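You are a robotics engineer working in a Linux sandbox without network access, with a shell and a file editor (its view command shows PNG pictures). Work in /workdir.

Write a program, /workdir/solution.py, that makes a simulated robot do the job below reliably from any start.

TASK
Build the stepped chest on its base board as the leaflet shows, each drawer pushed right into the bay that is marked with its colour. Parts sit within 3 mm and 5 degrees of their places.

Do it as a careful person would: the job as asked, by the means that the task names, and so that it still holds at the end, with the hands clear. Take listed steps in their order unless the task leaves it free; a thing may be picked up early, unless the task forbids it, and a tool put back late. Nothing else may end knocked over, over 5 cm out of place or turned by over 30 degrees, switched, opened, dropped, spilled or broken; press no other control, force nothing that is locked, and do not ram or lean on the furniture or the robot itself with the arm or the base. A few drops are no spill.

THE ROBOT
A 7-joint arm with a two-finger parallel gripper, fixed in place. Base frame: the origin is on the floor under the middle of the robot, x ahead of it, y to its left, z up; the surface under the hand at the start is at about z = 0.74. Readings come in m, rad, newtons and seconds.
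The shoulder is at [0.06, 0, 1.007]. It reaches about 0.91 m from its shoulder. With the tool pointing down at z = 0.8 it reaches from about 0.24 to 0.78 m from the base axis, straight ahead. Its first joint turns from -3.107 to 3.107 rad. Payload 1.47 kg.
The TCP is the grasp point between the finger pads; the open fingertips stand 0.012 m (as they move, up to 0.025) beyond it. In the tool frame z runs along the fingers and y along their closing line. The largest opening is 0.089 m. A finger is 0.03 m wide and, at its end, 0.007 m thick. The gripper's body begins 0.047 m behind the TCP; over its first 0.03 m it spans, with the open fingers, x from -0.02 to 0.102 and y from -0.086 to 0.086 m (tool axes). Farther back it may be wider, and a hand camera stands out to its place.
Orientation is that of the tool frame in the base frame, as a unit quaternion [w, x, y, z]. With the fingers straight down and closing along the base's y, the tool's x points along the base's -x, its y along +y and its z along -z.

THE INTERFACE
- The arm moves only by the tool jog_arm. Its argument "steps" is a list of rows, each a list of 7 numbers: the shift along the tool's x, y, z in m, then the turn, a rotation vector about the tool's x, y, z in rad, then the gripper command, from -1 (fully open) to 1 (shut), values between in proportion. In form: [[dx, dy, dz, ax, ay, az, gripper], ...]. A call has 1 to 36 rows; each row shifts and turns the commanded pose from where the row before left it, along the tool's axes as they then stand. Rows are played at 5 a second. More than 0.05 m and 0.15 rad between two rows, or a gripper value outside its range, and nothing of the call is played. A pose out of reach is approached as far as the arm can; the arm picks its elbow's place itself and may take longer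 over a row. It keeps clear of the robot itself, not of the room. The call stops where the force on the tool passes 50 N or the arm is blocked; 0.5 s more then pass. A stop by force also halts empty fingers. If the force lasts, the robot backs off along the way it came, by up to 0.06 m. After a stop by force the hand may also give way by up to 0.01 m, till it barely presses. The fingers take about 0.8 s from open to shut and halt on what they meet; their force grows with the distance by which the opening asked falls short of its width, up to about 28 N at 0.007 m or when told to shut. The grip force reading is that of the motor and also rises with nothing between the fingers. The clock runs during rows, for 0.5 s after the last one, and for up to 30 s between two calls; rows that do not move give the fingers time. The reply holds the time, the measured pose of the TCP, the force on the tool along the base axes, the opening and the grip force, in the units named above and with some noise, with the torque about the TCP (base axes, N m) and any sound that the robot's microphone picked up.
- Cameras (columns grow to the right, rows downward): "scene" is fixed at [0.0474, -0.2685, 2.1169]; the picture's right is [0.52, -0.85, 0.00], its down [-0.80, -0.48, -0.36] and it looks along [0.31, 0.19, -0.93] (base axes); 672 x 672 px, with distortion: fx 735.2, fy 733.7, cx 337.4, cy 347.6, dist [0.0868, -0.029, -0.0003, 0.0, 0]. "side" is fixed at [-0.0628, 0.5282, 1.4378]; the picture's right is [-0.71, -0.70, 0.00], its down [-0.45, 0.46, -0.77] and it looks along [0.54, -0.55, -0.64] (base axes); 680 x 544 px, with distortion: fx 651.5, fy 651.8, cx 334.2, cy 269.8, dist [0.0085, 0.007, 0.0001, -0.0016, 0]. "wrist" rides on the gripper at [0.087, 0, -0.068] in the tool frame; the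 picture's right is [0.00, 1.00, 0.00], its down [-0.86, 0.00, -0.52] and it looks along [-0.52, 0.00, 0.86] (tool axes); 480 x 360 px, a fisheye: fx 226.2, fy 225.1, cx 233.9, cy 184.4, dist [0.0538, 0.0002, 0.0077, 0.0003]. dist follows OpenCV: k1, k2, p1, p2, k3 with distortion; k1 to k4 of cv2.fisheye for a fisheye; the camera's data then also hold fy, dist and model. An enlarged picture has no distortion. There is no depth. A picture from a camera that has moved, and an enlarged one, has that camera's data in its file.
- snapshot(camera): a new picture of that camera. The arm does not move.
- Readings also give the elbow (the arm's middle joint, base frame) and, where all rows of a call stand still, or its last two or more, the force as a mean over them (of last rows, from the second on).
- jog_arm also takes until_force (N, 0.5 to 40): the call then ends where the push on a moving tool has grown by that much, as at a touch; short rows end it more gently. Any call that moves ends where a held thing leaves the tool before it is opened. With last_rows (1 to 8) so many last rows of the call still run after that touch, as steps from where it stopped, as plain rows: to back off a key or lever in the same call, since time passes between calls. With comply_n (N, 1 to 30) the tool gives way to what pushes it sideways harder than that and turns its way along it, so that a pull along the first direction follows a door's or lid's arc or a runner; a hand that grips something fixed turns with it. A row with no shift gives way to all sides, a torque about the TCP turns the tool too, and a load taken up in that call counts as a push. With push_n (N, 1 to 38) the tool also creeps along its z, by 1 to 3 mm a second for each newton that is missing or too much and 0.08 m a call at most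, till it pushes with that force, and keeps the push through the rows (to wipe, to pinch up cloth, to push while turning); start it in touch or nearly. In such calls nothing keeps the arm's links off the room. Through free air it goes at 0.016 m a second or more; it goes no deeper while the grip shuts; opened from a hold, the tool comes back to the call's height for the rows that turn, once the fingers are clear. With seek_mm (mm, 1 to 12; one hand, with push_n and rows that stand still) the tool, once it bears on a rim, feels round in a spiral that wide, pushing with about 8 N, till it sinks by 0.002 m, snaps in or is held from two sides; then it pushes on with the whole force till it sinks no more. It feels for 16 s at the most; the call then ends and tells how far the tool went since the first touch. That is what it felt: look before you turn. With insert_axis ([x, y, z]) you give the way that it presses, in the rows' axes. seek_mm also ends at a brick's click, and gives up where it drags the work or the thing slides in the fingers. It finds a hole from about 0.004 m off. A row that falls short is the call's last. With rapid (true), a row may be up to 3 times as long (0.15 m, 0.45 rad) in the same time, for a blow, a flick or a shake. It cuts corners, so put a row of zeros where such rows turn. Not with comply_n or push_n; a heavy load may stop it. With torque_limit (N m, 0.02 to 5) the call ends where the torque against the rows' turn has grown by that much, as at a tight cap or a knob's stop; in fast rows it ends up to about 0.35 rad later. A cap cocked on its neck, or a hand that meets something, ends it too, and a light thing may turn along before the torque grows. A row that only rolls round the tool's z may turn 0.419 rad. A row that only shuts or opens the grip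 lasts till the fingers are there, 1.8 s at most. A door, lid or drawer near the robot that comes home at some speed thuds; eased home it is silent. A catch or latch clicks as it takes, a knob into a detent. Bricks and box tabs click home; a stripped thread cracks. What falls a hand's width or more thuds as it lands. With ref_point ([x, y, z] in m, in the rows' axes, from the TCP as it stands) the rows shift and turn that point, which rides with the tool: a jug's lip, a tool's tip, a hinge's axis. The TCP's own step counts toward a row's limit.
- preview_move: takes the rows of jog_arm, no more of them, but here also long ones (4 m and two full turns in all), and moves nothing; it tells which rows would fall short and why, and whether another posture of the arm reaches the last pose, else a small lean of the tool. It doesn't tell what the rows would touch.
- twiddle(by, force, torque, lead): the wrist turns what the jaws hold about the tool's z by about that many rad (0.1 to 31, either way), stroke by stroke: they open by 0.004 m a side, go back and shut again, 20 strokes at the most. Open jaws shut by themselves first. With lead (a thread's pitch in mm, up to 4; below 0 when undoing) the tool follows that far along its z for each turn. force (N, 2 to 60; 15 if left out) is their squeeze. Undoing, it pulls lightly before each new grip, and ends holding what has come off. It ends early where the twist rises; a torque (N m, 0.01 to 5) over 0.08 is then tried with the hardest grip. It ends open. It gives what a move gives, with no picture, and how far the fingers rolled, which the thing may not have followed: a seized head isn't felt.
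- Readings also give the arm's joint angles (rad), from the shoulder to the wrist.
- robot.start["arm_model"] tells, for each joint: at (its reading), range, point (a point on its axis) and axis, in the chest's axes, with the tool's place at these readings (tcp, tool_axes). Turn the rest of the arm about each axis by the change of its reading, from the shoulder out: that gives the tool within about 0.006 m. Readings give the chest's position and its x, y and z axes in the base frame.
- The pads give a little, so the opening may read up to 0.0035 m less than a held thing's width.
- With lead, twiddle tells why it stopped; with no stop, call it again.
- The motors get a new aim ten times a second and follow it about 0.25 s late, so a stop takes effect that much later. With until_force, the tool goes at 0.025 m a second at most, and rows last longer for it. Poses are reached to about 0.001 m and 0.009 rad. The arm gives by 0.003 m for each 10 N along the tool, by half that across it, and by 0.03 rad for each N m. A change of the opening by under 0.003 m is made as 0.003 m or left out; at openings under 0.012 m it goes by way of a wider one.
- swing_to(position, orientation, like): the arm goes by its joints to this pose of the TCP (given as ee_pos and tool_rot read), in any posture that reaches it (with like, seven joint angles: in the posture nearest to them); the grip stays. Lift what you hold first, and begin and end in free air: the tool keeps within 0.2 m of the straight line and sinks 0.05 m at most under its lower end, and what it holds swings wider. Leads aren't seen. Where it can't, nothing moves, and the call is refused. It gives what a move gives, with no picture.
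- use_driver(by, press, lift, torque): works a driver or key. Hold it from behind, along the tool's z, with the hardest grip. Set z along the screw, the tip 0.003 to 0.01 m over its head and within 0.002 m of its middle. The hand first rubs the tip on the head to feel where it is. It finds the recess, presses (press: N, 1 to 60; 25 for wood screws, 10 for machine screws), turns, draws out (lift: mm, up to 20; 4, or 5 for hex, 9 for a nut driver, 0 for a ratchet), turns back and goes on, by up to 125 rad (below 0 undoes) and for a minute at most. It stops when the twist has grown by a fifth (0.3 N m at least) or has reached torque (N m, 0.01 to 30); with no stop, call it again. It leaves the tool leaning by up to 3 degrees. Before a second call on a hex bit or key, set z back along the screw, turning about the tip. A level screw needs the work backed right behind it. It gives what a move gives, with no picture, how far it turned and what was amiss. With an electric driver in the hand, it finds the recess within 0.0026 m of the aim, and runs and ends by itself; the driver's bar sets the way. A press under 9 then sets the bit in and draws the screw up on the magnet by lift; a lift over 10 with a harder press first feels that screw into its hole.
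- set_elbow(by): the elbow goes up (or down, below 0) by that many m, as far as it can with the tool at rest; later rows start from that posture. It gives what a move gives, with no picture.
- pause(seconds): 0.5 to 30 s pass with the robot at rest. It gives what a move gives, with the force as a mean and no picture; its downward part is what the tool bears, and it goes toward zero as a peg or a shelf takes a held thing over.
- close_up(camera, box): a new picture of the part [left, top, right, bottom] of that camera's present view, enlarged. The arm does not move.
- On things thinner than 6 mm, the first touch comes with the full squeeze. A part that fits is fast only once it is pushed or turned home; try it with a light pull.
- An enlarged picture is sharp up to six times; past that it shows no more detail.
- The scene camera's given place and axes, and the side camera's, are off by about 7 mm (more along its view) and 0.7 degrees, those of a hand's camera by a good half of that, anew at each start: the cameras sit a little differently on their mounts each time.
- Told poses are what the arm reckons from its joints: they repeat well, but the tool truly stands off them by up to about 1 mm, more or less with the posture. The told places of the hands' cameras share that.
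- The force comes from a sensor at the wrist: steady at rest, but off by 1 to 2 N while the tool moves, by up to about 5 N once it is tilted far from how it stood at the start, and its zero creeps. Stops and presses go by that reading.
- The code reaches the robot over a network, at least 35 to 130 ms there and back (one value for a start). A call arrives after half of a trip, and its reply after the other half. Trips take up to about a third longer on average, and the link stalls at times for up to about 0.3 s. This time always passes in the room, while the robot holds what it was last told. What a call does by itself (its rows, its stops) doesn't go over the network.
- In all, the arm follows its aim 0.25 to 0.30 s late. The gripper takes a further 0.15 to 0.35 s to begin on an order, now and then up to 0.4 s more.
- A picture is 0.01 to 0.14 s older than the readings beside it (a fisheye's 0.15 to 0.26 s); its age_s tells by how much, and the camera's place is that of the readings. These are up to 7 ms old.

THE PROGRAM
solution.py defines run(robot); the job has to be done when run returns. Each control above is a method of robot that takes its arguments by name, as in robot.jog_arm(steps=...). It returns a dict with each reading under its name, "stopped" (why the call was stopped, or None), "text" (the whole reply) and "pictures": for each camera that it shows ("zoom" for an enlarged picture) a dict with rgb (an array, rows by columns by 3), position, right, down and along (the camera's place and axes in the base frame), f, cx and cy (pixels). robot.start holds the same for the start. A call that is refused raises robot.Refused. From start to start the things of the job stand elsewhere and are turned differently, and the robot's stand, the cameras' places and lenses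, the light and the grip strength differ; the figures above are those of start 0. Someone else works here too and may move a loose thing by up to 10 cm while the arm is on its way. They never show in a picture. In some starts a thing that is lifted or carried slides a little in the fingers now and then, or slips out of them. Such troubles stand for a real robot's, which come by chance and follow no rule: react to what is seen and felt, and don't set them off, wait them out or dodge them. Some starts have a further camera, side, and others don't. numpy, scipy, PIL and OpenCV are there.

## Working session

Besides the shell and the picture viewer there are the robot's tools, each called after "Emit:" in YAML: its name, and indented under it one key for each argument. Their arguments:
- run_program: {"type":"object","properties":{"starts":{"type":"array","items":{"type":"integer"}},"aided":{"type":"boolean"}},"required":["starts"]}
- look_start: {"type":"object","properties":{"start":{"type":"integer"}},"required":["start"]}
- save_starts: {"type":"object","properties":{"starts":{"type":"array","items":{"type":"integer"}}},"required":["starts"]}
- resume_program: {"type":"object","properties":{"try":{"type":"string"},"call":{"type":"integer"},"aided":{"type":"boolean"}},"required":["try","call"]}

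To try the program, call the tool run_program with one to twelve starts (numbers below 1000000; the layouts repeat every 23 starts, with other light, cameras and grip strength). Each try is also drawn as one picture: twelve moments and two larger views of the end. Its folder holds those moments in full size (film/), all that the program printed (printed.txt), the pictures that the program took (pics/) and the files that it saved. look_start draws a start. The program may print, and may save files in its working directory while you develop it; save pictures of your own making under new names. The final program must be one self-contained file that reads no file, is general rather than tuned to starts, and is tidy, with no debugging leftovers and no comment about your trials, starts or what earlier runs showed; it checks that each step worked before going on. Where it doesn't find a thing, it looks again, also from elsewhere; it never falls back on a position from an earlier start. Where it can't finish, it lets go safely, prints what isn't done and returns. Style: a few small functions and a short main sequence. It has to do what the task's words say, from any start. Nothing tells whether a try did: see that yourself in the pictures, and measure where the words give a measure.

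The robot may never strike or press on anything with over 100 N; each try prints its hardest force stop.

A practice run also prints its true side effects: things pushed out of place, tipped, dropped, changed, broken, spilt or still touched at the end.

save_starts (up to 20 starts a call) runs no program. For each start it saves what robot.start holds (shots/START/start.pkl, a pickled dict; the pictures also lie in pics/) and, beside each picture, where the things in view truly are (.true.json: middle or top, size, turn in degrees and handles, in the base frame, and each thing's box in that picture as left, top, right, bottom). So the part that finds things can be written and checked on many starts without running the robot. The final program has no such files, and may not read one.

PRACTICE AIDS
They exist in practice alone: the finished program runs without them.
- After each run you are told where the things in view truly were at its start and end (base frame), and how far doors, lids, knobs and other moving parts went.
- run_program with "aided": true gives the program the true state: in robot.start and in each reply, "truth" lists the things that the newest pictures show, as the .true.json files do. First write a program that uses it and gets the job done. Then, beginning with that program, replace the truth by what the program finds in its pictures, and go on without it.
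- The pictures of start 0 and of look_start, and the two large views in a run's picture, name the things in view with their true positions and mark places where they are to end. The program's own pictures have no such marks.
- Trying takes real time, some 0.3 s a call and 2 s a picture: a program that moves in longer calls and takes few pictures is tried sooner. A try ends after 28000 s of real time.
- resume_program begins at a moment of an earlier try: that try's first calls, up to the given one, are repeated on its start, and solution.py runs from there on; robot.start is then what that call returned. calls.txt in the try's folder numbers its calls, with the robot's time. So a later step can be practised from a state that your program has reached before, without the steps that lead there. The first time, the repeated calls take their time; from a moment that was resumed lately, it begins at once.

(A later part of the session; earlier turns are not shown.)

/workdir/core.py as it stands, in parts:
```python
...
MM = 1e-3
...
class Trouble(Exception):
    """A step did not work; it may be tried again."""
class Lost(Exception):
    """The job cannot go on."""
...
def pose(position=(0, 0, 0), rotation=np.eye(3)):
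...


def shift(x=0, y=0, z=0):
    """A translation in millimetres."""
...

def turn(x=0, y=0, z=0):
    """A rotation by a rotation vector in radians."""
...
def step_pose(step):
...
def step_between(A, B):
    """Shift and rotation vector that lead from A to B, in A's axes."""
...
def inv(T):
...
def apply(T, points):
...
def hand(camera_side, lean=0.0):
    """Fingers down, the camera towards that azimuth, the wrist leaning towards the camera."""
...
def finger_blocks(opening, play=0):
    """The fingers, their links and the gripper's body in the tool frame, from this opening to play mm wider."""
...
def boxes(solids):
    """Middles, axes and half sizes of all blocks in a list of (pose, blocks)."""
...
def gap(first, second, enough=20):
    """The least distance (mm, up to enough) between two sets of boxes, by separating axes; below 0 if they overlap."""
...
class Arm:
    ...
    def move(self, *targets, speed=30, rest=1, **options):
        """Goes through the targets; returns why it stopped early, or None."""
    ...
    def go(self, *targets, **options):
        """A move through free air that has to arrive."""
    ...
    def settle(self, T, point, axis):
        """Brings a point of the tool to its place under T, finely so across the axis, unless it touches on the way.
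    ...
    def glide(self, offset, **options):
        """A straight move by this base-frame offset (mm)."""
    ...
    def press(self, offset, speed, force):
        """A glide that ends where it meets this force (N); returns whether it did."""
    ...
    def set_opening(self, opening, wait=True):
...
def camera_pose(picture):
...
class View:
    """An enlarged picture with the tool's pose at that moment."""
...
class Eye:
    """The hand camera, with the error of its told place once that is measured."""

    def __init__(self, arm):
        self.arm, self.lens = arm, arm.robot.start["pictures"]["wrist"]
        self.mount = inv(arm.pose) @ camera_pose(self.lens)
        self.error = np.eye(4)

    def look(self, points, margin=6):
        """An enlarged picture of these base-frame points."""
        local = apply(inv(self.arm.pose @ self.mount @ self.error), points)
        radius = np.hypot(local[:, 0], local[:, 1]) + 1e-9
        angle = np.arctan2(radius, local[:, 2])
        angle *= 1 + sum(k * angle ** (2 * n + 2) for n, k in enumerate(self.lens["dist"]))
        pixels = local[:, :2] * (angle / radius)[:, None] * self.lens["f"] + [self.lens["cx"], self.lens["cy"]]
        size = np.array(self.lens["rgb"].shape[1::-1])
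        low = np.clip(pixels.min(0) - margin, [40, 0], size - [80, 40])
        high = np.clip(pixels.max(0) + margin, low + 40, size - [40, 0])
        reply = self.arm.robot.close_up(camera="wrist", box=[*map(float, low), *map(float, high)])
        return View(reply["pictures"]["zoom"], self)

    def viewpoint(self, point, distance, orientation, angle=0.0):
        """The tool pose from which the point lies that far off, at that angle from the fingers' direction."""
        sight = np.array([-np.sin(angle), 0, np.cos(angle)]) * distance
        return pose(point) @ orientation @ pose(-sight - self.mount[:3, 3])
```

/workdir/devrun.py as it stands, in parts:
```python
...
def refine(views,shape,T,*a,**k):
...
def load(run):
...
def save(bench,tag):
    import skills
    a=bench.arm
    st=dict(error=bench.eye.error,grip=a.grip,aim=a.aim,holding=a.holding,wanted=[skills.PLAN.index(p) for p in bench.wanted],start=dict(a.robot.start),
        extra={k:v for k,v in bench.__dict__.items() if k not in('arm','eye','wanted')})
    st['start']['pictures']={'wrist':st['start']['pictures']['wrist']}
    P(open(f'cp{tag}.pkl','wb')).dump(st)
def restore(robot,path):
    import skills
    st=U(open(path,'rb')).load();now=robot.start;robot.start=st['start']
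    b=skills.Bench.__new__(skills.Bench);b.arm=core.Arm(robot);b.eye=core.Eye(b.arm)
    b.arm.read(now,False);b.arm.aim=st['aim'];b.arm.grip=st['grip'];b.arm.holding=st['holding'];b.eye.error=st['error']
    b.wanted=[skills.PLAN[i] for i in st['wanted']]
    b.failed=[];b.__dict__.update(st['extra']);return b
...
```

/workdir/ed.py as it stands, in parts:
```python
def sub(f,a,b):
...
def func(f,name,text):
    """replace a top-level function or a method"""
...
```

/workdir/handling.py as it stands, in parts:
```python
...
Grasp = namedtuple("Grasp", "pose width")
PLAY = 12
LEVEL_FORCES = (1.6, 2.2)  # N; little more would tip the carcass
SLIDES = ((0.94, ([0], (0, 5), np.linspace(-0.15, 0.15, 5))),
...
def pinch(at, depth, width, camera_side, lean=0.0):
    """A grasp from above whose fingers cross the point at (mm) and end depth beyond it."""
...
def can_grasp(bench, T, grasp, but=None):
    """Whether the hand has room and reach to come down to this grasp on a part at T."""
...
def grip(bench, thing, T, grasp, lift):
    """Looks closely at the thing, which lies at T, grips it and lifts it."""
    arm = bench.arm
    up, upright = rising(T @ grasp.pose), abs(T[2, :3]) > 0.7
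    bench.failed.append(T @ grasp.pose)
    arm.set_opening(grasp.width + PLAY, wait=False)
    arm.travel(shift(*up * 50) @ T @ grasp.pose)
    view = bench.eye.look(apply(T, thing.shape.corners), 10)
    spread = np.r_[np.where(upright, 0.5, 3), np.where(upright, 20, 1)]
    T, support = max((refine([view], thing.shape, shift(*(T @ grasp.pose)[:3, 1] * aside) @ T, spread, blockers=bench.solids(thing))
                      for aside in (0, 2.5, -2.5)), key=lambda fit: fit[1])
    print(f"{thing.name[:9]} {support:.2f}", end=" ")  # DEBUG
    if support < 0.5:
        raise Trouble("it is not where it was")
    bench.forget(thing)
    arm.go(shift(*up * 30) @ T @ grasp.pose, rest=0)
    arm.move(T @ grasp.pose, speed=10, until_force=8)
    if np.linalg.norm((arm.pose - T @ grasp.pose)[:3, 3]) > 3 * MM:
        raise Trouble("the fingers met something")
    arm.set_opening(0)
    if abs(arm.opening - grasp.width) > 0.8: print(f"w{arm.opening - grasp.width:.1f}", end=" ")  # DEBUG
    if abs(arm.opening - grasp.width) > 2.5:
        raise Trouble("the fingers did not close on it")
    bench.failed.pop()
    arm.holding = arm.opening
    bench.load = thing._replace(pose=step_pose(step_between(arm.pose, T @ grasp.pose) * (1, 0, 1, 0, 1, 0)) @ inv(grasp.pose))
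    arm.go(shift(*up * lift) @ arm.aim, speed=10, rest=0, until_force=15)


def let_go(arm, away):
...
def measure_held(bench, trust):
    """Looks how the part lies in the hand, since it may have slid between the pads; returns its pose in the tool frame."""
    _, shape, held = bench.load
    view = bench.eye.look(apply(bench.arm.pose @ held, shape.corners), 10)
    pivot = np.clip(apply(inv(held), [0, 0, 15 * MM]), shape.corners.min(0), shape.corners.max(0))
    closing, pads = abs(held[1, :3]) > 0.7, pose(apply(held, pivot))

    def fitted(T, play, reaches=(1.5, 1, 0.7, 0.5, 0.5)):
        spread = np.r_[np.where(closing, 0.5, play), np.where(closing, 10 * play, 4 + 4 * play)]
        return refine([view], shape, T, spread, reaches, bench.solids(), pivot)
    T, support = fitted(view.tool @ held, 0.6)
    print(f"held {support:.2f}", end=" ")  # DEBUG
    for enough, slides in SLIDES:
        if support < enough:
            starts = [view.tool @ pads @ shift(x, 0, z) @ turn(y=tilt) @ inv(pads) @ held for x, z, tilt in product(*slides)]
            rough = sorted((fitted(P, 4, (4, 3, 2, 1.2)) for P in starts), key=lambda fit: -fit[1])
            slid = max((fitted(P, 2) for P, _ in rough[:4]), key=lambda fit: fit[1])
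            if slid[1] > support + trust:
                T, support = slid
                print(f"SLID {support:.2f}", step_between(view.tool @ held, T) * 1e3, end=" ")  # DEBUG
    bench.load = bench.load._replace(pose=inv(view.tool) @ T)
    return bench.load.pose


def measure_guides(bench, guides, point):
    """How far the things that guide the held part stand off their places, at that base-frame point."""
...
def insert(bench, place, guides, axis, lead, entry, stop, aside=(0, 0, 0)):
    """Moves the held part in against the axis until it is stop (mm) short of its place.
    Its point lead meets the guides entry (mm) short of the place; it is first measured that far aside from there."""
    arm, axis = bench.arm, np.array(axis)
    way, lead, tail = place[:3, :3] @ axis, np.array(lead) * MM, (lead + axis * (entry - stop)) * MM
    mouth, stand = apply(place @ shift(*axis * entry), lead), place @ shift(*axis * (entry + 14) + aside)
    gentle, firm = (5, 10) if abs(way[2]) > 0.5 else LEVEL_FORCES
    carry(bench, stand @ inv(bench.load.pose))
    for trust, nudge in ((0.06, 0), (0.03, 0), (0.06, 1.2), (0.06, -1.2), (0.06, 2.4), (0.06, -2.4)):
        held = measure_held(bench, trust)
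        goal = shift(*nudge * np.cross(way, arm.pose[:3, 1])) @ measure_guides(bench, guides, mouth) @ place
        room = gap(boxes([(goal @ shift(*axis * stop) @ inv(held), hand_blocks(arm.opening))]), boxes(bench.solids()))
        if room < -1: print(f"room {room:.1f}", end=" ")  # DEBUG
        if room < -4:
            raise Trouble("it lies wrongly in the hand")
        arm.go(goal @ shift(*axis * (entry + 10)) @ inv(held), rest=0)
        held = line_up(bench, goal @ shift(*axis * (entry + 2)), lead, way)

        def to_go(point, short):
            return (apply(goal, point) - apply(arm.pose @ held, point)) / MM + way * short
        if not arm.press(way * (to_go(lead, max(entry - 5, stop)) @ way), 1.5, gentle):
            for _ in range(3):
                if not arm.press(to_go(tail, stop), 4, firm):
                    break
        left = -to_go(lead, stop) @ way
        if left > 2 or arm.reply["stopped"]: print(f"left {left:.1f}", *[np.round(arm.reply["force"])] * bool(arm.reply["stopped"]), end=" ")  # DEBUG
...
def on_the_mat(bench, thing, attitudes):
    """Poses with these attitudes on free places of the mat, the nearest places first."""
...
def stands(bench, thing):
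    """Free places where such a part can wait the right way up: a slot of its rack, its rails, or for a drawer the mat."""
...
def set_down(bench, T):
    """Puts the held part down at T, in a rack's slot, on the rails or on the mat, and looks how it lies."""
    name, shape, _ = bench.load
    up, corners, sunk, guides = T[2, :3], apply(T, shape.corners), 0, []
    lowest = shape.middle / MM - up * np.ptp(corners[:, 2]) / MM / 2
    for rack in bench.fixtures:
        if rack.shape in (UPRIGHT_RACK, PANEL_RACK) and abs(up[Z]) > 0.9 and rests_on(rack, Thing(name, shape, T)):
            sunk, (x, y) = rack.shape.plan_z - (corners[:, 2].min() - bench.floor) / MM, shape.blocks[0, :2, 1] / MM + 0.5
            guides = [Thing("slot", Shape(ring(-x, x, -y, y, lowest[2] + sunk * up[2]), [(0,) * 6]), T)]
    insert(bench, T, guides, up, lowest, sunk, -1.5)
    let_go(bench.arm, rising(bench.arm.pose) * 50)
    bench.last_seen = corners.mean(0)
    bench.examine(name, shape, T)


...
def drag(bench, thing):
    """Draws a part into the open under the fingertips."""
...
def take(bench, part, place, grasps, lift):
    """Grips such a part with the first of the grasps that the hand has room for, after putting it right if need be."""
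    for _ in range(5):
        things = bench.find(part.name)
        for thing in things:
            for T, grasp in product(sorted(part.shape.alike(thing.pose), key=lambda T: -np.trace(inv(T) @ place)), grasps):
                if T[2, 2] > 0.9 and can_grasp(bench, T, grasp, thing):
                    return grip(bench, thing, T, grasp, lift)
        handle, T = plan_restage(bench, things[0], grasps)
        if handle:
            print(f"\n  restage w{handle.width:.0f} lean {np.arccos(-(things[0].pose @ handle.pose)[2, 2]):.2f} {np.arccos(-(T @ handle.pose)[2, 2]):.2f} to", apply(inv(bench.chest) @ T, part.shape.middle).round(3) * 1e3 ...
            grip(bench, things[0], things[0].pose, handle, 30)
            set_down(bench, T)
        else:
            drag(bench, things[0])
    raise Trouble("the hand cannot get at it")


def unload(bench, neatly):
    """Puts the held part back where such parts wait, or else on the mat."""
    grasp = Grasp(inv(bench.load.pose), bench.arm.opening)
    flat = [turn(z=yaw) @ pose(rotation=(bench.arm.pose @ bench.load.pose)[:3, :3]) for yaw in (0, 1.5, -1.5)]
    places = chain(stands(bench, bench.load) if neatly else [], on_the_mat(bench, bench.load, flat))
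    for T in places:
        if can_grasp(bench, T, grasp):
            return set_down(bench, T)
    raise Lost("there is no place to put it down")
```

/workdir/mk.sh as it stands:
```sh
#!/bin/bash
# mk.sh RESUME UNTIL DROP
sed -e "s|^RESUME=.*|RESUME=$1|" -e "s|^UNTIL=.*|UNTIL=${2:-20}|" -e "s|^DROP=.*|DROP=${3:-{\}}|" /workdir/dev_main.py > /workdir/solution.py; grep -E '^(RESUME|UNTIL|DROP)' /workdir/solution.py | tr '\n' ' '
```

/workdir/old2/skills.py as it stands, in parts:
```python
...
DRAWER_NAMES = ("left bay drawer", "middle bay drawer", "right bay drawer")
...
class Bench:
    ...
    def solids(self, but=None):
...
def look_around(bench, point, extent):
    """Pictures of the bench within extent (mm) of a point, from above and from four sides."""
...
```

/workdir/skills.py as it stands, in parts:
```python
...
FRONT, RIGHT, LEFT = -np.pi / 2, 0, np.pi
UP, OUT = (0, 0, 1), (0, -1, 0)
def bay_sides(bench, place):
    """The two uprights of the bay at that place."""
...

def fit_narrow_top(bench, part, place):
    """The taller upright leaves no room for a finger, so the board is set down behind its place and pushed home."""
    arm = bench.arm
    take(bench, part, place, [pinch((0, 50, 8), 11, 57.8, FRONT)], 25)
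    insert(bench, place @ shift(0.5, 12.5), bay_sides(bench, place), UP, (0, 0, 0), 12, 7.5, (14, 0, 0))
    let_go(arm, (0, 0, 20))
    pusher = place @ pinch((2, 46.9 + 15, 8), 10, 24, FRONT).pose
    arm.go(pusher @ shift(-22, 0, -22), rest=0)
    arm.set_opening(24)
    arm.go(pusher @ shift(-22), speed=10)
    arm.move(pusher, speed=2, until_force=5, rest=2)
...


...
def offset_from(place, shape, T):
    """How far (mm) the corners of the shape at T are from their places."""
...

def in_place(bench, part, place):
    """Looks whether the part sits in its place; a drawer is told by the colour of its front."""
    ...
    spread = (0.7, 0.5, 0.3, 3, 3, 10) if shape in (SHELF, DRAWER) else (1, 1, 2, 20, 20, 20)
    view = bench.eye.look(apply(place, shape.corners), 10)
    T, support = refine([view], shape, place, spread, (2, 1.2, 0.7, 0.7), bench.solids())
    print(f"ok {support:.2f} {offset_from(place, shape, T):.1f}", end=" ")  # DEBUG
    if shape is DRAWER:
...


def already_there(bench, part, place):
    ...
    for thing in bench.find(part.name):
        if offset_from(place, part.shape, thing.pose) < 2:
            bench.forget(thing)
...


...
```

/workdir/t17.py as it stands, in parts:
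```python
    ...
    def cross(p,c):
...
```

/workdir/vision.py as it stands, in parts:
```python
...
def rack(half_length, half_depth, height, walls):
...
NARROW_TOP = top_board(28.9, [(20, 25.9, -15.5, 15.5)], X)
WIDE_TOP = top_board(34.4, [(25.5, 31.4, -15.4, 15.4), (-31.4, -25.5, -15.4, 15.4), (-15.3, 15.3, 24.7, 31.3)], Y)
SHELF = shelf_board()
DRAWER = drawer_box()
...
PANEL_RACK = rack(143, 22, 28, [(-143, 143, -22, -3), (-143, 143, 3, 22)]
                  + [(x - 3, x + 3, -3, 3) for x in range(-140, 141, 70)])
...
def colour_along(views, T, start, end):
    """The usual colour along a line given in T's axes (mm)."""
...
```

View /workdir/m0.png

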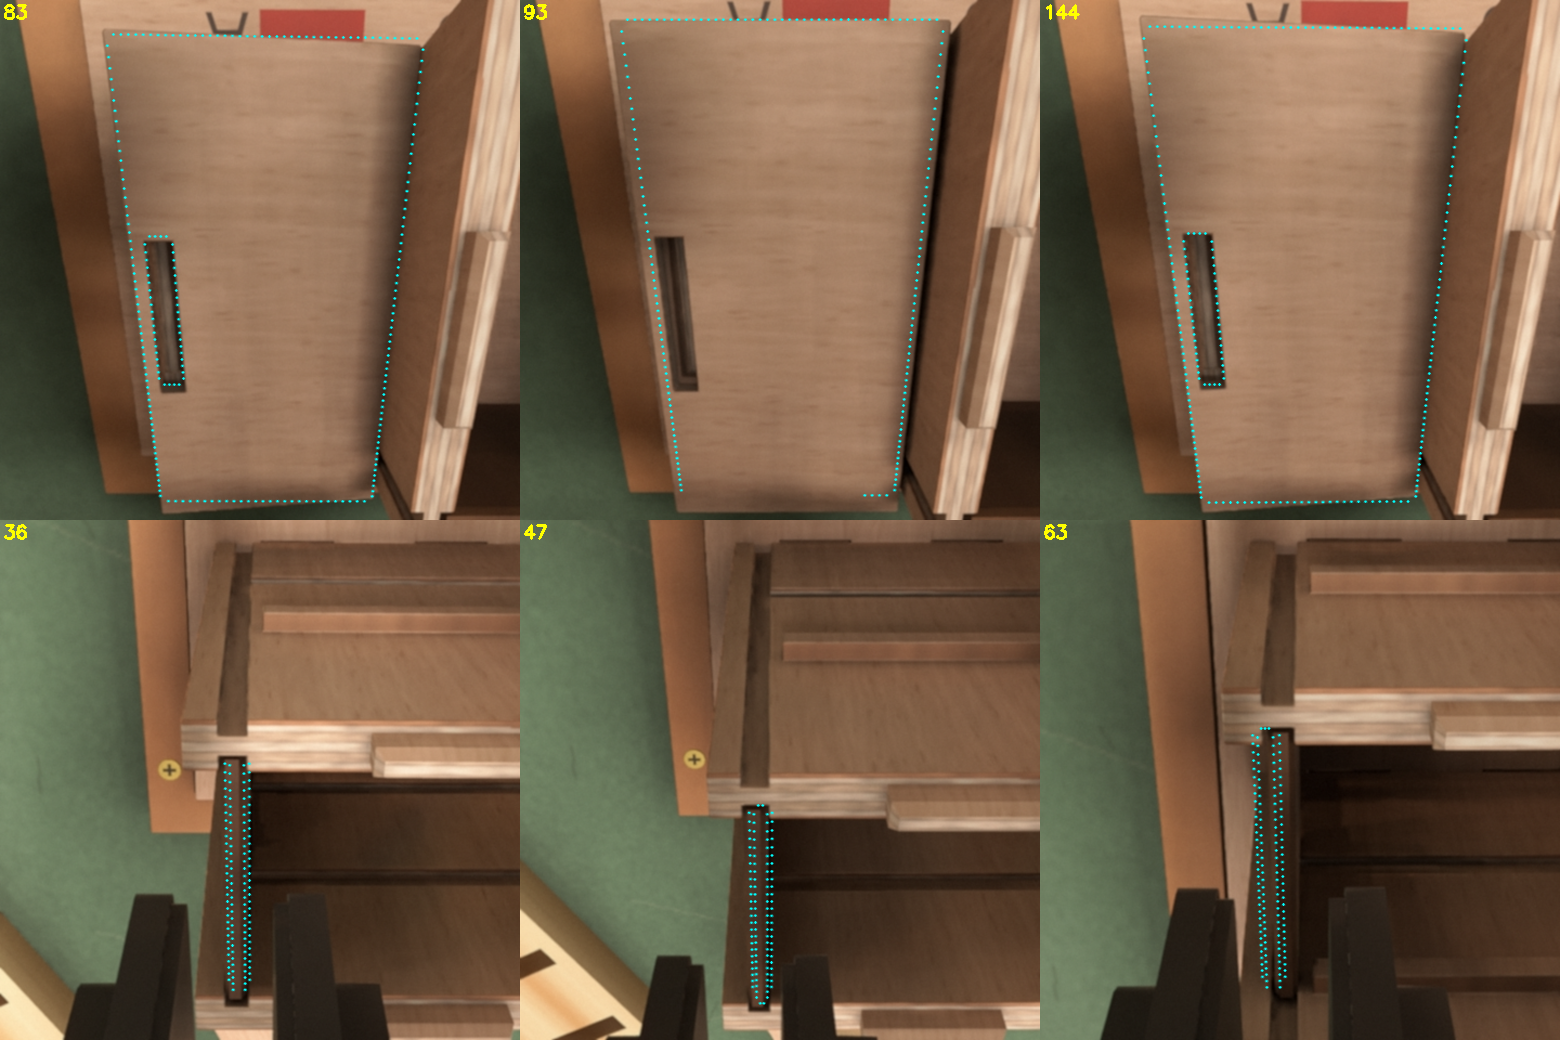

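```bash
cd /workdir && python3 - <<'E'
import devrun
from t_surv import *
L,V,X=devrun.load('033_start27')
print(sorted({l['ids'][0] for l in L if l['who']=='fitted' and 88<l['ids'][0]<116}))
E
python3 lg2.py 033_start27 4 400 '[90,92,93,94,95,97,99,100]' ; sed -n '/^38[3-9] /p;/^39[0-9] /p;/^4[0-3][0-9] /p' runs/033_start27/trace.txt | grep -v 'settle/dropping' | cut -c1-150
```

```text
[89, 90, 92, 93, 94, 95, 97, 98, 99, 100, 112, 114]
90 fitted 0.95 [  19.9   -0.9    5.4   -4.3 -172.    -5.1]
92 fitted 0.94 [  24.4   -1.5   -4.   -14.2 -201.2  -19.1]
93 fitted 0.93 [  0.2  -1.3  -0.1 -10.6  -1.1   3.5]
94 fitted 0.9 [  18.6   -1.1    5.1   -5.6 -145.6  -14.1]
95 fitted 0.88 [ 3.6 -0.6  6.1 -2.1 13.1  0.5]
97 fitted 0.8 [  21.     4.8   -3.4   36.5 -179.7  -15.2]
99 fitted 0.95 [ 10.8  -0.7   3.9  -3.8 -52.   -9. ]
100 fitted 0.96 [  2.8  -0.2   1.1  -1.1 -12.2  -2.6]
383 jog_arm fit_panel/insert/dropping p[ 647.3   73.8 1040.6] q-0.25 0.42 0.51 1.33 -0.21 1.41 1.82 w4.1 F[0.  0.9 0. ]  
384 would fall short: row 19, 20 (row 19: the arm is stretched; short by 0.005 m and 0.0 rad; another posture of the arm reaches the last pose)
385 would fall short: row 20 (row 20: the arm is stretched; short by 0.021 m and 0.0 rad; another posture of the arm reaches the last pose)
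386 would fall short: row 20 (row 20: the arm is stretched; short by 0.021 m and 0.0 rad; another posture of the arm reaches the last pose)
387 would fall short: row 20 (row 20: the arm is stretched; short by 0.02 m and 0.0 rad; another posture of the arm reaches the last pose)
388 would fall short: row 18, 19, 20, 21, 22, 23 (row 18: joint 7 at its end (1 is at the shoulder); short by 0.021 m and 0.349 rad; another posture o
389 would fall short: row 18, 19, 20, 21, 22, 23 (row 18: joint 7 at its end (1 is at the shoulder); short by 0.02 m and 0.332 rad; another posture of
390 would fall short: row 18, 19, 20, 21, 22, 23 (row 18: joint 7 at its end (1 is at the shoulder); short by 0.02 m and 0.314 rad; another posture of
391 would fall short: row 18, 19, 20, 21, 22, 23 (row 18: joint 7 at its end (1 is at the shoulder); short by 0.02 m and 0.332 rad; another posture of
392 jog_arm insert/carry/travel p[ 605.4   68.  1069.1] q-0.31 0.25 0.51 1.47 -0.13 1.42 1.78 w4.1 F[0.5 0.6 0.5]  
393 swing_to carry/travel/swing p[ 553.4 -244.1 1070.3] q-0.08 0.28 -0.47 1.42 0.12 1.47 1.04 w4.1 F[ 0.2  0.7 -0.1]  
394 jog_arm carry/travel/dropping p[ 668.7 -300.   923.8] q-0.26 0.84 -0.38 0.98 0.30 1.35 0.98 w4.1 F[0.  0.7 0. ]  
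397 jog_arm set_down/insert/dropping p[ 668.2 -302.1  922.1] q-0.26 0.83 -0.39 1.01 0.31 1.33 0.99 w4.1 F[0.2 0.3 0.2]  
398 jog_arm insert/line_up/settle p[ 668.1 -301.2  913.7] q-0.25 0.83 -0.39 1.04 0.31 1.30 0.99 w4.1 F[ 0.   0.6 -0.1]  
400 jog_arm insert/line_up/settle p[ 667.6 -307.6  918.7] q-0.44 1.00 -0.28 0.69 0.43 1.57 0.95 w4.1 F[ 0.1 -0.6  0.2]  
404 jog_arm insert/line_up/settle p[ 667.6 -307.3  919.2] q-0.43 0.98 -0.28 0.72 0.43 1.55 0.94 w4.1 F[-0.2 -0.2  0.2]  
411 jog_arm insert/press/glide p[ 667.2 -307.2  912.1] q-0.43 0.97 -0.28 0.76 0.43 1.52 0.94 w4.1 F[0.  0.3 1.1]  
412 jog_arm insert/press/glide p[ 668.5 -304.   911.7] q-0.41 0.93 -0.29 0.83 0.43 1.48 0.93 w4.1 F[0.  0.7 0.8] stopped in row 5: the force on the to
413 jog_arm insert/press/glide p[ 668.7 -302.3  911.1] q-0.40 0.92 -0.29 0.86 0.43 1.45 0.93 w4.1 F[-0.1  0.8  0.5] stopped in row 5: the force on the
414 jog_arm insert/press/glide p[ 668.9 -303.   910.7] q-0.40 0.93 -0.29 0.84 0.43 1.47 0.94 w4.1 F[0.1 0.6 0.6] stopped in row 4: the force on the to
415 jog_arm set_down/insert/glide p[ 668.4 -304.1  922.4] q-0.41 0.93 -0.29 0.80 0.42 1.50 0.95 w4.1 F[ 0.   0.4 -0.2]  
416 jog_arm set_down/insert/dropping p[ 667.  -304.8  928.7] q-0.54 1.16 -0.17 0.36 0.43 1.74 1.00 w4.1 F[ 0.1  0.2 -0.1]  
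419 jog_arm set_down/insert/dropping p[ 666.2 -305.3  927.8] q-0.55 1.17 -0.17 0.35 0.44 1.75 1.00 w4.1 F[ 0.   0.3 -0.1]  
420 would fall short: row 1 (row 1: the arm is stretched; short by 0.031 m and 0.0 rad; another posture of the arm reaches the last pose)
421 would fall short: row 1 (row 1: the arm is stretched; short by 0.031 m and 0.0 rad; another posture of the arm reaches the last pose)
422 would fall short: row 1 (row 1: the arm is stretched; short by 0.031 m and 0.0 rad; another posture of the arm reaches the last pose)
423 would fall short: row 1 (row 1: the arm is stretched; short by 0.031 m and 0.0 rad; another posture of the arm reaches the last pose)
424 would fall short: row 1, 2, 3, 4, 5, 6, 7, 8, 9, 10, 11, 12, 13, 14, 18, 19, 20, 21, 22, 23 (row 1: the arm is stretched; short by 0.031 m and 0.0
425 would fall short: row 1, 2, 3, 4, 5, 6, 7, 8, 9, 10, 11, 12, 13, 18, 19, 20, 21, 22, 23 (row 1: the arm is stretched; short by 0.031 m and 0.0 rad
426 would fall short: row 1, 2, 3, 4, 5, 6, 7, 8, 9, 10, 11, 12, 18, 19, 20, 21, 22, 23 (row 1: the arm is stretched; short by 0.031 m and 0.0 rad; an
427 would fall short: row 1, 2, 3, 4, 5, 6, 7, 8, 9, 10, 11, 12, 18, 19, 20, 21, 22, 23 (row 1: the arm is stretched; short by 0.031 m and 0.0 rad; an
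428 jog_arm insert/carry/travel p[ 665.3 -303.9  931.9] q-0.57 1.09 -0.02 0.47 0.30 1.69 1.02 w4.1 F[0.1 0.3 0.4]  
429 jog_arm carry/travel/dropping p[ 550.5 -247.4 1069.8] q-0.48 0.25 0.02 1.43 -0.01 1.46 0.81 w4.1 F[ 0.2  0.7 -0.1]  
430 swing_to carry/travel/swing p[ 474.2 -322.  1069.6] q-0.58 0.16 -0.09 1.55 0.02 1.43 0.91 w4.1 F[0.  0.8 0.4]  
431 jog_arm carry/travel/dropping p[ 474.3 -322.   920.7] q-0.74 0.33 -0.02 1.74 0.25 1.23 0.71 w4.1 F[-0.2  0.3 -0.2]  
432 jog_arm carry/travel/dropping p[ 474.  -321.2  903.6] q-0.75 0.36 -0.02 1.74 0.28 1.22 0.69 w4.1 F[0.  0.2 0. ]  
435 jog_arm set_down/insert/dropping p[ 475.4 -327.2  904.9] q-0.81 0.52 -0.01 1.51 0.34 1.46 0.65 w4.1 F[-0.3  0.2  0. ]  
436 jog_arm insert/line_up/settle p[ 474.3 -327.2  893.5] q-0.81 0.53 -0.01 1.54 0.35 1.43 0.64 w4.1 F[-0.3 -0.1  0.1]  
439 jog_arm insert/line_up/settle p[ 476.3 -323.   892. ] q-0.55 0.26 -0.09 1.95 -0.04 0.93 0.99 w4.1 F[ 0.3  0.8 -0.1]  
```

View /workdir/m0.png

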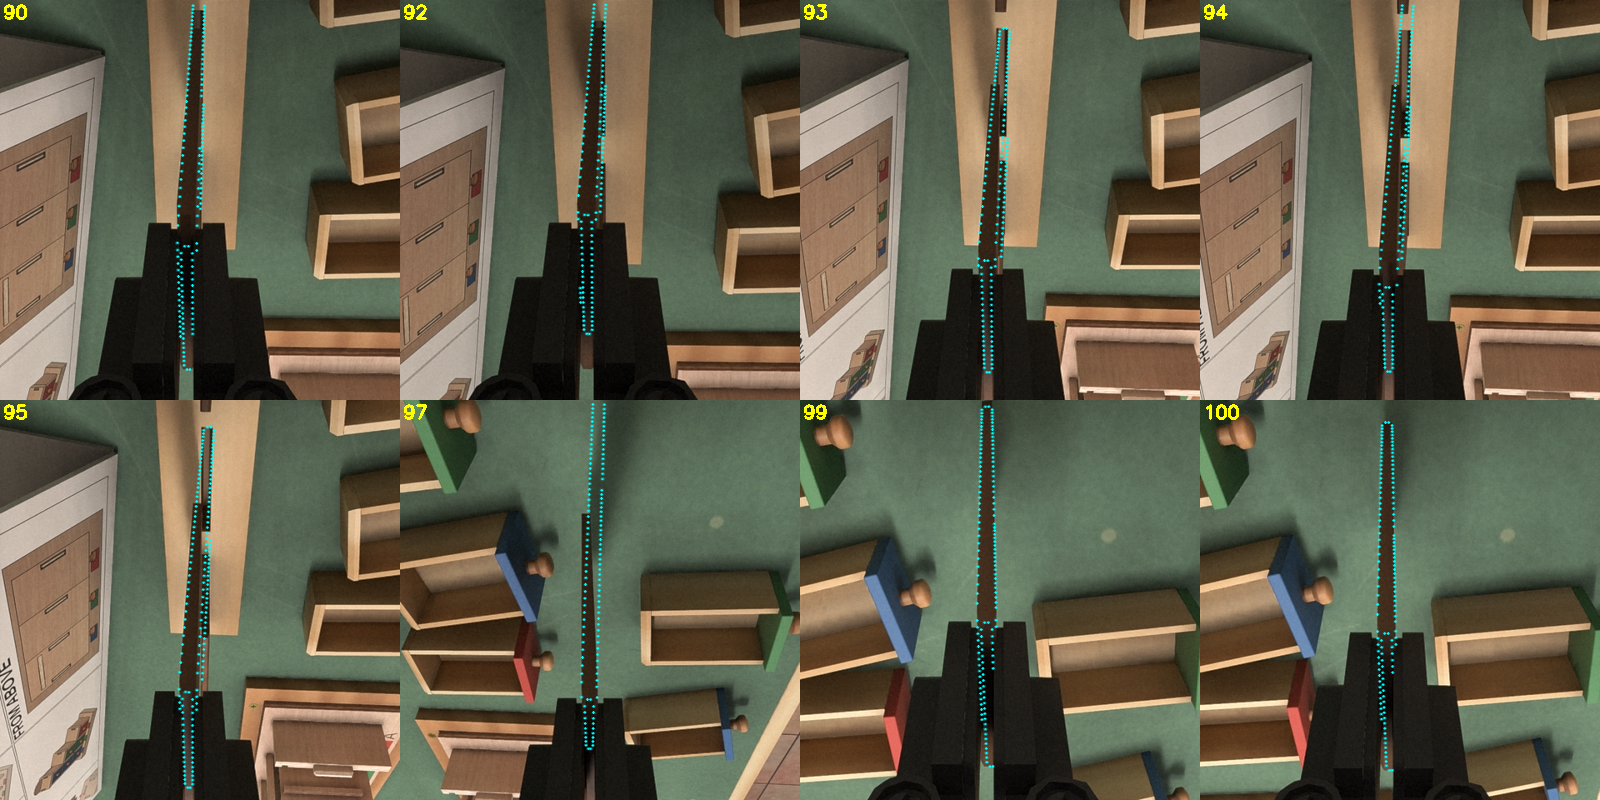

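```bash
cd /workdir
python3 - <<'E'
from ed import *
# A: running mean of the mount
sub('core.py','''        self.mount = inv(arm.pose) @ camera_pose(self.lens)
        self.error = np.eye(4)
''','''        self.mount, self.readings = inv(arm.pose) @ camera_pose(self.lens), 1
        self.error = np.eye(4)
''')
sub('core.py','''        return View(reply["pictures"]["zoom"], self)
''','''        view, self.readings = View(reply["pictures"]["zoom"], self), self.readings + 1
        self.mount = self.mount @ step_pose(step_between(self.arm.pose @ self.mount, view.told) / self.readings)
        return view
''')
sub('core.py','''"""The hand camera, with the error of its told place once that is measured."""''','''"""The hand camera: its told place on the tool as a mean of all readings, and that place's error once it is measured."""''')
# C: grip
sub('handling.py','''    arm.set_opening(0)
    if abs(arm.opening - grasp.width) > 0.8''','''    if gap(boxes([(arm.pose, finger_blocks(grasp.width))]), boxes(bench.solids()[:1])) < 2:
        arm.set_opening(grasp.width + 5)
        arm.press((0, 0, -3), 1, 2)
    arm.set_opening(grasp.width - 8)
    if abs(arm.opening - grasp.width) > 0.8''')
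sub('handling.py','''"""Looks closely at the thing, which lies at T, grips it and lifts it."""''','''"""Looks closely at the thing, which lies at T, grips it and lifts it; fingertips that end near the mat feel for it."""''')
sub('handling.py','''shape.corners), 10)
    pivot''','''shape.corners), 14)
    pivot''')
sub('handling.py','''LEVEL_FORCES =''','''NUDGES = ((0, 0), (0, 0), (0, 1), (0, -1), (1.4, 0), (-1.4, 0), (1.4, 1.2), (-1.4, -1.2), (1.4, -1.2), (-1.4, 1.2), (2.8, 0), (-2.8, 0))
LEVEL_FORCES =''')
func('handling.py','line_up','''
def line_up(bench, stand, mouth, lead, way):
    """Brings the held part from the stand to the mouth, and looks there whether it has slid meanwhile; if it seems so,
    it is measured anew at the stand, against a plainer background. Returns its pose in the hand."""
    arm = bench.arm
    for last in (False, False, True):
        held = bench.load.pose
        arm.go(shift(*way * 8) @ mouth @ inv(held), rest=0)
        arm.settle(mouth @ inv(held), apply(held, lead), way)
        if last or np.linalg.norm(apply(measure_held(bench, 0.06), lead) - apply(held, lead)) < 0.8 * MM:
            return held
        print("again", end=" ")  # DEBUG
        arm.go(shift(*way * 8) @ arm.aim, stand @ inv(held), speed=15, rest=2)
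        bench.load = bench.load._replace(pose=measure_held(bench, 0.03))
''')
sub('handling.py','''    bench.load = bench.load._replace(pose=inv(view.tool) @ T)
    return bench.load.pose
''','''    return inv(view.tool) @ T
''')
sub('handling.py','''    for trust, nudge in ((0.06, 0), (0.03, 0), (0.06, 1.2), (0.06, -1.2), (0.06, 2.4), (0.06, -2.4)):
        held = measure_held(bench, trust)
        goal = shift(*nudge * np.cross(way, arm.pose[:3, 1])) @ measure_guides(bench, guides, mouth) @ place
''','''    for attempt, nudge in enumerate(NUDGES):
        held, closing = measure_held(bench, 0.03 if attempt == 1 else 0.06), arm.pose[:3, 1]
        bench.load = bench.load._replace(pose=held)
        goal = shift(*np.dot(nudge, [np.cross(way, closing), closing])) @ measure_guides(bench, guides, mouth) @ place
''')
sub('handling.py','''        if room < -4:
            raise Trouble("it lies wrongly in the hand")
        arm.go(goal @ shift(*axis * (entry + 10)) @ inv(held), rest=0)
        held = line_up(bench, goal @ shift(*axis * (entry + 2)), lead, way)
''','''        if guides and room < -4:
            raise Trouble("it lies wrongly in the hand")
        held = line_up(bench, stand, goal @ shift(*axis * (entry + 2)), lead, way)
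''')
sub('handling.py','''    up, corners, sunk, guides = T[2, :3], apply(T, shape.corners), 0, []
''','''    up, corners, sunk, guides, aside = T[2, :3], apply(T, shape.corners), 0, [], np.zeros(3)
''')
sub('handling.py','''    insert(bench, T, guides, up, lowest, sunk, -1.5)
''','''            aside[Y] = -30 * np.sign(T[:2, Y] @ T[:2, 3]) * (rack.shape is PANEL_RACK)
    insert(bench, T, guides, up, lowest, sunk, -1.5, aside)
''')
sub('handling.py','''            drag(bench, things[0])
    raise''','''            drag(bench, things[0])
            raise Trouble("it had to be drawn into the open")
    raise''')
func('handling.py','unload','''
def unload(bench, neatly):
    """Puts the held part back where such parts wait, or else on the mat, or as near to the mat as the hand gets."""
    grasp = Grasp(inv(bench.load.pose), bench.arm.opening)
    flat = [turn(z=yaw) @ pose(rotation=(bench.arm.pose @ bench.load.pose)[:3, :3]) for yaw in (0, 1.5, -1.5)]
    bare = (shift(z=rise) @ T for rise in (0, 6, 15) for T in on_the_mat(bench, bench.load, flat))
    for T in chain(stands(bench, bench.load) if neatly else [], bare):
        if can_grasp(bench, T, grasp):
            return set_down(bench, T)
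    raise Lost("there is no place to put it down")
''')
func('skills.py','fit_narrow_top','''
def press_down(bench, place):
    """Presses on a top board beside its slot, and rubs it about till it sinks if it rides on the tenon."""
    arm, tip = bench.arm, place @ pinch((10, 0, 8), 0, 0, FRONT).pose
    arm.set_opening(0, wait=False)
    arm.go(shift(z=arm.aim[2, 3] / MM - tip[2, 3] / MM) @ tip, shift(z=12) @ tip)
    arm.press((0, 0, -13), 2, 3)
    print(f"high {(arm.pose - tip)[2, 3] / MM:.1f}", end=" ")  # DEBUG
    if (arm.pose - tip)[2, 3] > 2.5 * MM:
        arm.move(rest=10, push_n=8, seek_mm=4)
        print(f"sought {(arm.pose - tip)[:3, 3] / MM}", arm.reply["stopped"], end=" ")  # DEBUG
    arm.glide((0, 0, 20), speed=10, rest=0)


def fit_narrow_top(bench, part, place):
    """The taller upright leaves no room for a finger, so the board is set down behind its place and pushed home."""
    arm = bench.arm
    take(bench, part, place, [pinch((0, 50, 8), 11, 57.8, FRONT)], 25)
    insert(bench, place @ shift(0.7, 12.5), bay_sides(bench, place), UP, (0, 0, 0), 12, 7.5, (14, 0, 0))
    let_go(arm, (0, 0, 20))
    pusher = place @ pinch((2, 46.9 + 15 - 1, 8), 10, 24, FRONT).pose
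    arm.go(pusher @ shift(-23, 0, -22), rest=0)
    arm.set_opening(24)
    arm.go(pusher @ shift(-23), speed=10)
    arm.move(pusher, speed=2, until_force=3, rest=2)
    arm.go(pusher @ shift(-5), pusher @ shift(-5, 0, -30), rest=0)
    press_down(bench, place)
    arm.go(pusher @ shift(-5, 0, -45), rest=2)
''')
func('skills.py','in_place','''
def borne_out(bench, shape, place, views):
    """Whether the pictures show the shape in that place."""
    T, support = refine(views, shape, place, (0.7, 0.5, 0.3, 3, 3, 10) if shape is SHELF else (1, 1, 2, 20, 20, 20),
                        (2, 1.2, 0.7, 0.7), bench.solids())
    print(f"ok {support:.2f} {offset_from(place, shape, T):.1f}", end=" ")  # DEBUG
    return support > (0.85 if shape in (NARROW_TOP, WIDE_TOP) else 0.6 + 0.1 * (len(views) > 1)) and offset_from(place, shape, T) < 3


def in_place(bench, part, place):
    """Looks whether the part sits in its place, in doubt from all sides; a drawer is told by the colour of its front."""
    corners = apply(place, part.shape.corners)
    view = bench.eye.look(corners, 10)
    if part.shape is DRAWER:
        differences = np.linalg.norm(bench.marks - colour_along([view], place, (-20, 0, 8), (20, 0, 8)), axis=1)
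        print(differences.round(), end="")  # DEBUG
        return DRAWER_NAMES[differences.argmin()] == part.name
    return borne_out(bench, part.shape, place, [view]) or borne_out(
        bench, part.shape, place, look_around(bench.arm, bench.eye, corners.mean(0), np.ptp(corners, axis=0) / MM / 2 + 10))
''')
sub('skills.py','thing.pose) < 2:','thing.pose) < 2.5:')
sub('devrun.py',"st=dict(error=bench.eye.error,","st=dict(mount=(bench.eye.mount,bench.eye.readings),error=bench.eye.error,")
sub('devrun.py',"    b.wanted=[skills","    if 'mount' in st: b.eye.mount,b.eye.readings=st['mount']\n    b.wanted=[skills")
E
grep -n "in_place\|def try_to_fit" -A0 skills.py; python3 -c "import skills"
```

```text
141:def in_place(bench, part, place):
--
174:def try_to_fit(bench, part, place):
--
177:    if in_place(bench, part, place):
```

```bash
cd /workdir && python3 - <<'E'
from ed import *
sub('skills.py','''    arm.go(shift(z=arm.aim[2, 3] / MM - tip[2, 3] / MM) @ tip, shift(z=12) @ tip)
    arm.press((0, 0, -13), 2, 3)''','''    arm.go(shift(z=14) @ tip)
    arm.press((0, 0, -15), 2, 3)''')
E
./mk.sh "'033_start23/cp7'" 9; cat >> solution.py <<'E'
import skills
_p=skills.pinch
skills.pinch=lambda at,*a:_p((2,63.6,8) if at[1]>60 else at,*a)
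E
```

```text
RESUME='033_start23/cp7' UNTIL=9 DROP={} 
```

Emit:
resume_program:
  try: "033_start23"
  call: 393

```text
start 23: the program ran to its end; ended at 764 s after 64 calls; force stops 0; side effects: none; picture: runs/034_start23/film.png
truly, at the start (base frame, m): tall end upright middle [0.686, 0.182, 0.819], turned -61.0 degrees; tall inner upright middle [0.736, 0.093, 0.819], turned -61.0 degrees; medium upright middle [0.662, 0.224, 0.797], turned -61.0 degrees; short upright middle [0.711, 0.138, 0.775], turned -61.0 degrees; tall back panel middle [0.648, -0.281, 0.807], turned -90.0 degrees; medium back panel middle [0.648, -0.212, 0.787], turned -90.0 degrees; short back panel middle [0.647, -0.351, 0.775], turned -90.0 degrees; wide top board middle [0.335, 0.253, 0.764], turned -88.0 degrees; narrow top board middle [0.338, 0.15, 0.764], turned -88.0 degrees; narrow top board middle [0.341, 0.057, 0.764], turned -88.0 degrees; crest strip middle [0.647, -0.421, 0.77], turned -90.0 degrees; blue chest drawer middle [0.496, -0.339, 0.758], turned 99.0 degrees; shelf board middle [0.458, 0.334, 0.763], turned -68.0 degrees; blue chest drawer middle [0.347, -0.231, 0.758], turned -82.0 degrees; shelf board middle [0.49, 0.255, 0.763], turned -68.0 degrees; blue chest drawer middle [0.348, -0.447, 0.758], turned -79.0 degrees
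truly, at the end (base frame, m): tall end upright middle [0.515, 0.056, 0.819], turned -90.0 degrees; tall inner upright middle [0.514, -0.003, 0.819], turned -90.0 degrees; medium upright middle [0.515, -0.06, 0.797], turned -90.0 degrees; short upright middle [0.515, -0.115, 0.775], turned -90.0 degrees; tall back panel middle [0.552, 0.028, 0.821], turned -90.0 degrees; medium back panel middle [0.551, -0.03, 0.799], turned -90.0 degrees; short back panel middle [0.551, -0.087, 0.777], turned -90.0 degrees; wide top board middle [0.335, 0.253, 0.764], turned -88.0 degrees; narrow top board middle [0.515, -0.093, 0.8], turned -90.0 degrees; narrow top board middle [0.515, -0.035, 0.844], turned -91.0 degrees; crest strip middle [0.646, -0.421, 0.77], turned -91.0 degrees; blue chest drawer middle [0.496, -0.339, 0.758], turned 99.0 degrees; shelf board middle [0.458, 0.334, 0.763], turned -68.0 degrees; blue chest drawer middle [0.347, -0.231, 0.758], turned -82.0 degrees; shelf board middle [0.49, 0.255, 0.763], turned -68.0 degrees; blue chest drawer middle [0.348, -0.447, 0.758], turned -79.0 degrees
built 9 |  [] cpu 4
```

```bash
cd /workdir && cat runs/034_start23/dbg.txt; grep -B3 -A2 press_down runs/034_start23/trace.txt | cut -c1-260
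```

```text
narrow to 1.00 c21h80 held 0.98 held 0.99 high 6.8 sought [-4.4 -1.1 -0.1] stopped in row 10: it sank and bears again, or is held from two sides; the commanded pose is now the measured one ok 1.00 0.6  cp8@32 v5
narrow to 1.00 c13h120 held 0.41 SLID 0.95 [  1.3  -0.1  -0.3 -12.7  -2.4  26.6] held 0.97 high 6.8 sought [2.4 1.6 0. ] stopped in row 10: it sank and bears again, or is held from two sides; the commanded pose is now the measured one ok 1.00 1.2  cp9@64 v10
cpu 4
24 jog_arm try_to_fit/fit_narrow_top/dropping p[602.2 -95.2 819.6] q2.05 -0.82 -2.03 1.83 -0.85 1.06 -2.78 w23.5 F[ 0.1 -0.1  0.4]  
25 jog_arm fit/try_to_fit/fit_narrow_top p[578.8 -95.9 819.8] q1.97 -0.78 -1.99 1.93 -0.85 1.03 -2.77 w23.5 F[0.3 0.4 0.2]  
26 jog_arm try_to_fit/fit_narrow_top/dropping p[584.3 -95.7 850.5] q1.95 -0.76 -1.93 1.89 -0.81 1.09 -2.79 w23.5 F[0.1 0.2 0.1]  
27 jog_arm fit_narrow_top/press_down/dropping p[ 514.4 -102.4  841.4] q1.67 -0.64 -1.79 2.17 -0.78 0.98 -2.81 w0.0 F[0.1 0.1 0.4]  
28 jog_arm press_down/press/glide p[ 514.8 -102.7  835.1] q1.68 -0.65 -1.81 2.17 -0.80 0.97 -2.80 w0.0 F[0.1 0.3 1. ] stopped in row 6: the force on the tool changed by as much as was asked; the commanded pose now lies on the row's line, as far along as the to
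29 jog_arm try_to_fit/fit_narrow_top/press_down p[ 510.5 -104.   828.2] q1.67 -0.66 -1.81 2.20 -0.82 0.95 -2.79 w0.0 F[-0.2 -0.3  0.9] stopped in row 10: it sank and bears again, or is held from two sides; the commanded pose is now the measured one 
30 jog_arm fit_narrow_top/press_down/glide p[ 510.2 -104.   848.3] q1.62 -0.64 -1.75 2.19 -0.78 0.99 -2.81 w0.0 F[0.2 0.  0.1]  
31 jog_arm try_to_fit/fit_narrow_top/dropping p[583.6 -95.2 863.4] q1.93 -0.74 -1.90 1.89 -0.80 1.12 -2.80 w0.0 F[0.2 0.1 0.1]  
33 jog_arm take/grip/travel p[ 583.4  -94.4 1070.3] q1.92 -0.56 -1.70 1.49 -0.56 1.57 -2.95 w70.5 F[-0.2  0.   0.6]  
--
56 jog_arm try_to_fit/fit_narrow_top/dropping p[601.  -37.6 862.8] q2.14 -0.66 -2.04 1.85 -0.68 1.07 -2.76 w24.0 F[0.  0.3 0.2]  
57 jog_arm fit/try_to_fit/fit_narrow_top p[578.6 -38.  863. ] q2.05 -0.61 -1.98 1.95 -0.67 1.03 -2.76 w24.0 F[0.2 0.2 0.3]  
58 jog_arm try_to_fit/fit_narrow_top/dropping p[582.7 -38.6 893.1] q2.04 -0.57 -1.95 1.91 -0.61 1.09 -2.80 w24.0 F[0.3 0.1 0.2]  
59 jog_arm fit_narrow_top/press_down/dropping p[514.8 -45.6 886.9] q1.65 -0.48 -1.65 2.19 -0.58 1.00 -2.81 w0.0 F[ 0.1  0.6 -0.1]  
60 jog_arm press_down/press/glide p[514.2 -45.9 879.1] q1.67 -0.49 -1.68 2.19 -0.59 0.98 -2.80 w0.0 F[0.2 0.2 0.7] stopped in row 6: the force on the tool changed by as much as was asked; the commanded pose now lies on the row's line, as far along as the tool 
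61 jog_arm try_to_fit/fit_narrow_top/press_down p[517.4 -44.3 872.3] q1.71 -0.50 -1.71 2.19 -0.62 0.98 -2.78 w0.0 F[0.2 0.4 0.8] stopped in row 10: it sank and bears again, or is held from two sides; the commanded pose is now the measured one 
62 jog_arm fit_narrow_top/press_down/glide p[517.4 -43.8 891.7] q1.66 -0.49 -1.65 2.17 -0.59 1.02 -2.80 w0.0 F[0.4 0.2 0.1]  
63 jog_arm try_to_fit/fit_narrow_top/dropping p[584.2 -38.1 908.3] q2.00 -0.61 -1.87 1.88 -0.64 1.15 -2.77 w0.0 F[0.2 0.4 0. ]  
```

```bash
cd /workdir && ./mk.sh "'033_start10/cp6'" 7 '{6:0.3}'
```

```text
RESUME='033_start10/cp6' UNTIL=7 DROP={6:0.3} 
```

Emit:
resume_program:
  try: "033_start10"
  call: 199

```text
start 10: the program ran to its end; ended at 639 s after 166 calls; force stops 0; side effects: chest back is still touched; picture: runs/035_start10/film.png
truly, at the start (base frame, m): tall end upright middle [0.741, 0.358, 0.819], turned -110.0 degrees; tall inner upright middle [0.707, 0.262, 0.819], turned -110.0 degrees; medium upright middle [0.758, 0.404, 0.797], turned -110.0 degrees; short upright middle [0.725, 0.311, 0.775], turned -110.0 degrees; tall back panel middle [0.61, -0.2, 0.807], turned -90.0 degrees; medium back panel middle [0.61, -0.13, 0.787], turned -90.0 degrees; short back panel middle [0.61, -0.27, 0.775], turned -90.0 degrees; wide top board middle [0.378, 0.487, 0.764], turned -90.0 degrees; narrow top board middle [0.379, 0.384, 0.764], turned -90.0 degrees; narrow top board middle [0.379, 0.291, 0.764], turned -90.0 degrees; crest strip middle [0.61, -0.34, 0.77], turned -90.0 degrees; blue chest drawer middle [0.497, -0.213, 0.758], turned -99.0 degrees; shelf board middle [0.499, 0.487, 0.763], turned -90.0 degrees; blue chest drawer middle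 [0.342, -0.001, 0.758], turned 54.0 degrees; shelf board middle [0.499, 0.402, 0.763], turned -90.0 degrees; blue chest drawer middle [0.395, -0.346, 0.758], turned 79.0 degrees
truly, at the end (base frame, m): tall end upright middle [0.515, 0.156, 0.819], turned -90.0 degrees; tall inner upright middle [0.515, 0.097, 0.819], turned -90.0 degrees; medium upright middle [0.515, 0.04, 0.797], turned -90.0 degrees; short upright middle [0.515, -0.015, 0.775], turned -90.0 degrees; tall back panel middle [0.552, 0.128, 0.821], turned -90.0 degrees; medium back panel middle [0.552, 0.071, 0.799], turned -90.0 degrees; short back panel middle [0.58, -0.27, 0.801], turned -90.0 degrees; wide top board middle [0.378, 0.487, 0.764], turned -90.0 degrees; narrow top board middle [0.379, 0.384, 0.764], turned -90.0 degrees; narrow top board middle [0.379, 0.291, 0.764], turned -90.0 degrees; crest strip middle [0.609, -0.34, 0.77], turned -90.0 degrees; blue chest drawer middle [0.497, -0.213, 0.758], turned -99.0 degrees; shelf board middle [0.499, 0.487, 0.763], turned -90.0 degrees; blue chest drawer middle [0.342, -0.001, 0.758], turned 54.0 degrees; shelf board middle [0.499, 0.402, 0.763], turned -90.0 degrees; blue chest drawer middle [0.395, -0.346, 0.758], turned 79.0 degrees
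built 6 | short back panel: it slipped out of the fingers @11 w | short back panel: the arm did not arrive (out of reach) @100  | short back panel: it lies wrongly in the hand @166  ['TROUBLE there is no place to put it down'] cpu 51
```

```bash
cd /workdir && cat runs/035_start10/dbg.txt | cut -c1-1200
```

```text
short bac 0.81 c20h0 
!! short back panel: it slipped out of the fingers @11 w0.0 [255.  85.  84.] hunt0 0.97 exam 0.80 0.75 0.81 0.76 0.81 0.81 [331.  40. -16.] [0.01, -1.0, 0.01] 
  restage w53 lean 0.01 0.01 to [340. -90. -16.] [ 0. -1.  0.] @44 short bac 0.80 c23h20 held 0.85 room -2.6 held 0.85 left 2.5 [-0. -0.  0.] exam 0.84 0.88 0.88 0.80 0.85 0.84 [340. -90. -16.] [0.01, 1.0, 0.0] 
  restage w53 lean 0.01 0.00 to [ 340. -130.  -16.] [0. 1. 0.] @87 short bac 0.82 c10h20 
!! short back panel: the arm did not arrive (out of reach) @100 w52.8 [ 351. -128.   17.] c3h0 held 0.87 held 0.88 SLID 0.95 [-0.1  0.3 -0.2  9.6  0.3 -2.7] exam 0.84 0.85 0.81 0.84 0.85 0.83 [ 340. -130.  -15.] [-0.01, 1.0, 0.03] 
  restage w53 lean 0.80 0.80 to [339.  95.  16.] [-0.  0. -1.] @127 short bac 0.76 c13h20 held 0.69 SLID 0.87 [ 0.1  0.9  2.9 62.5 -8.4 -1.8] held 0.77 SLID 0.89 [ 0.1  2.  -3.1 51.6 -3.8 -0. ] again held 0.76 SLID 0.86 [  0.2  -1.9  -2.8 -79.8  -9.5   9.1] held 0.74 SLID 0.88 [ -0.   -0.3   2.2 -14.5   2.7   0.6] again held 0.77 SLID 0.82 [-0.1  1.4  2.3 64.8  5.9 -3.3] SLID 0.88 [  -0.2   -4.3    0.7 -166.9    7.1    2.2] left 13.3 [-2. -1.  1.] held 0.92 room -13.0 
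!! short back panel: it lies wrongly in the hand @166 w52.8 [339.  37.  58.] TROUBLE there is no place to put it down
cpx@ 166
cpu 51
```

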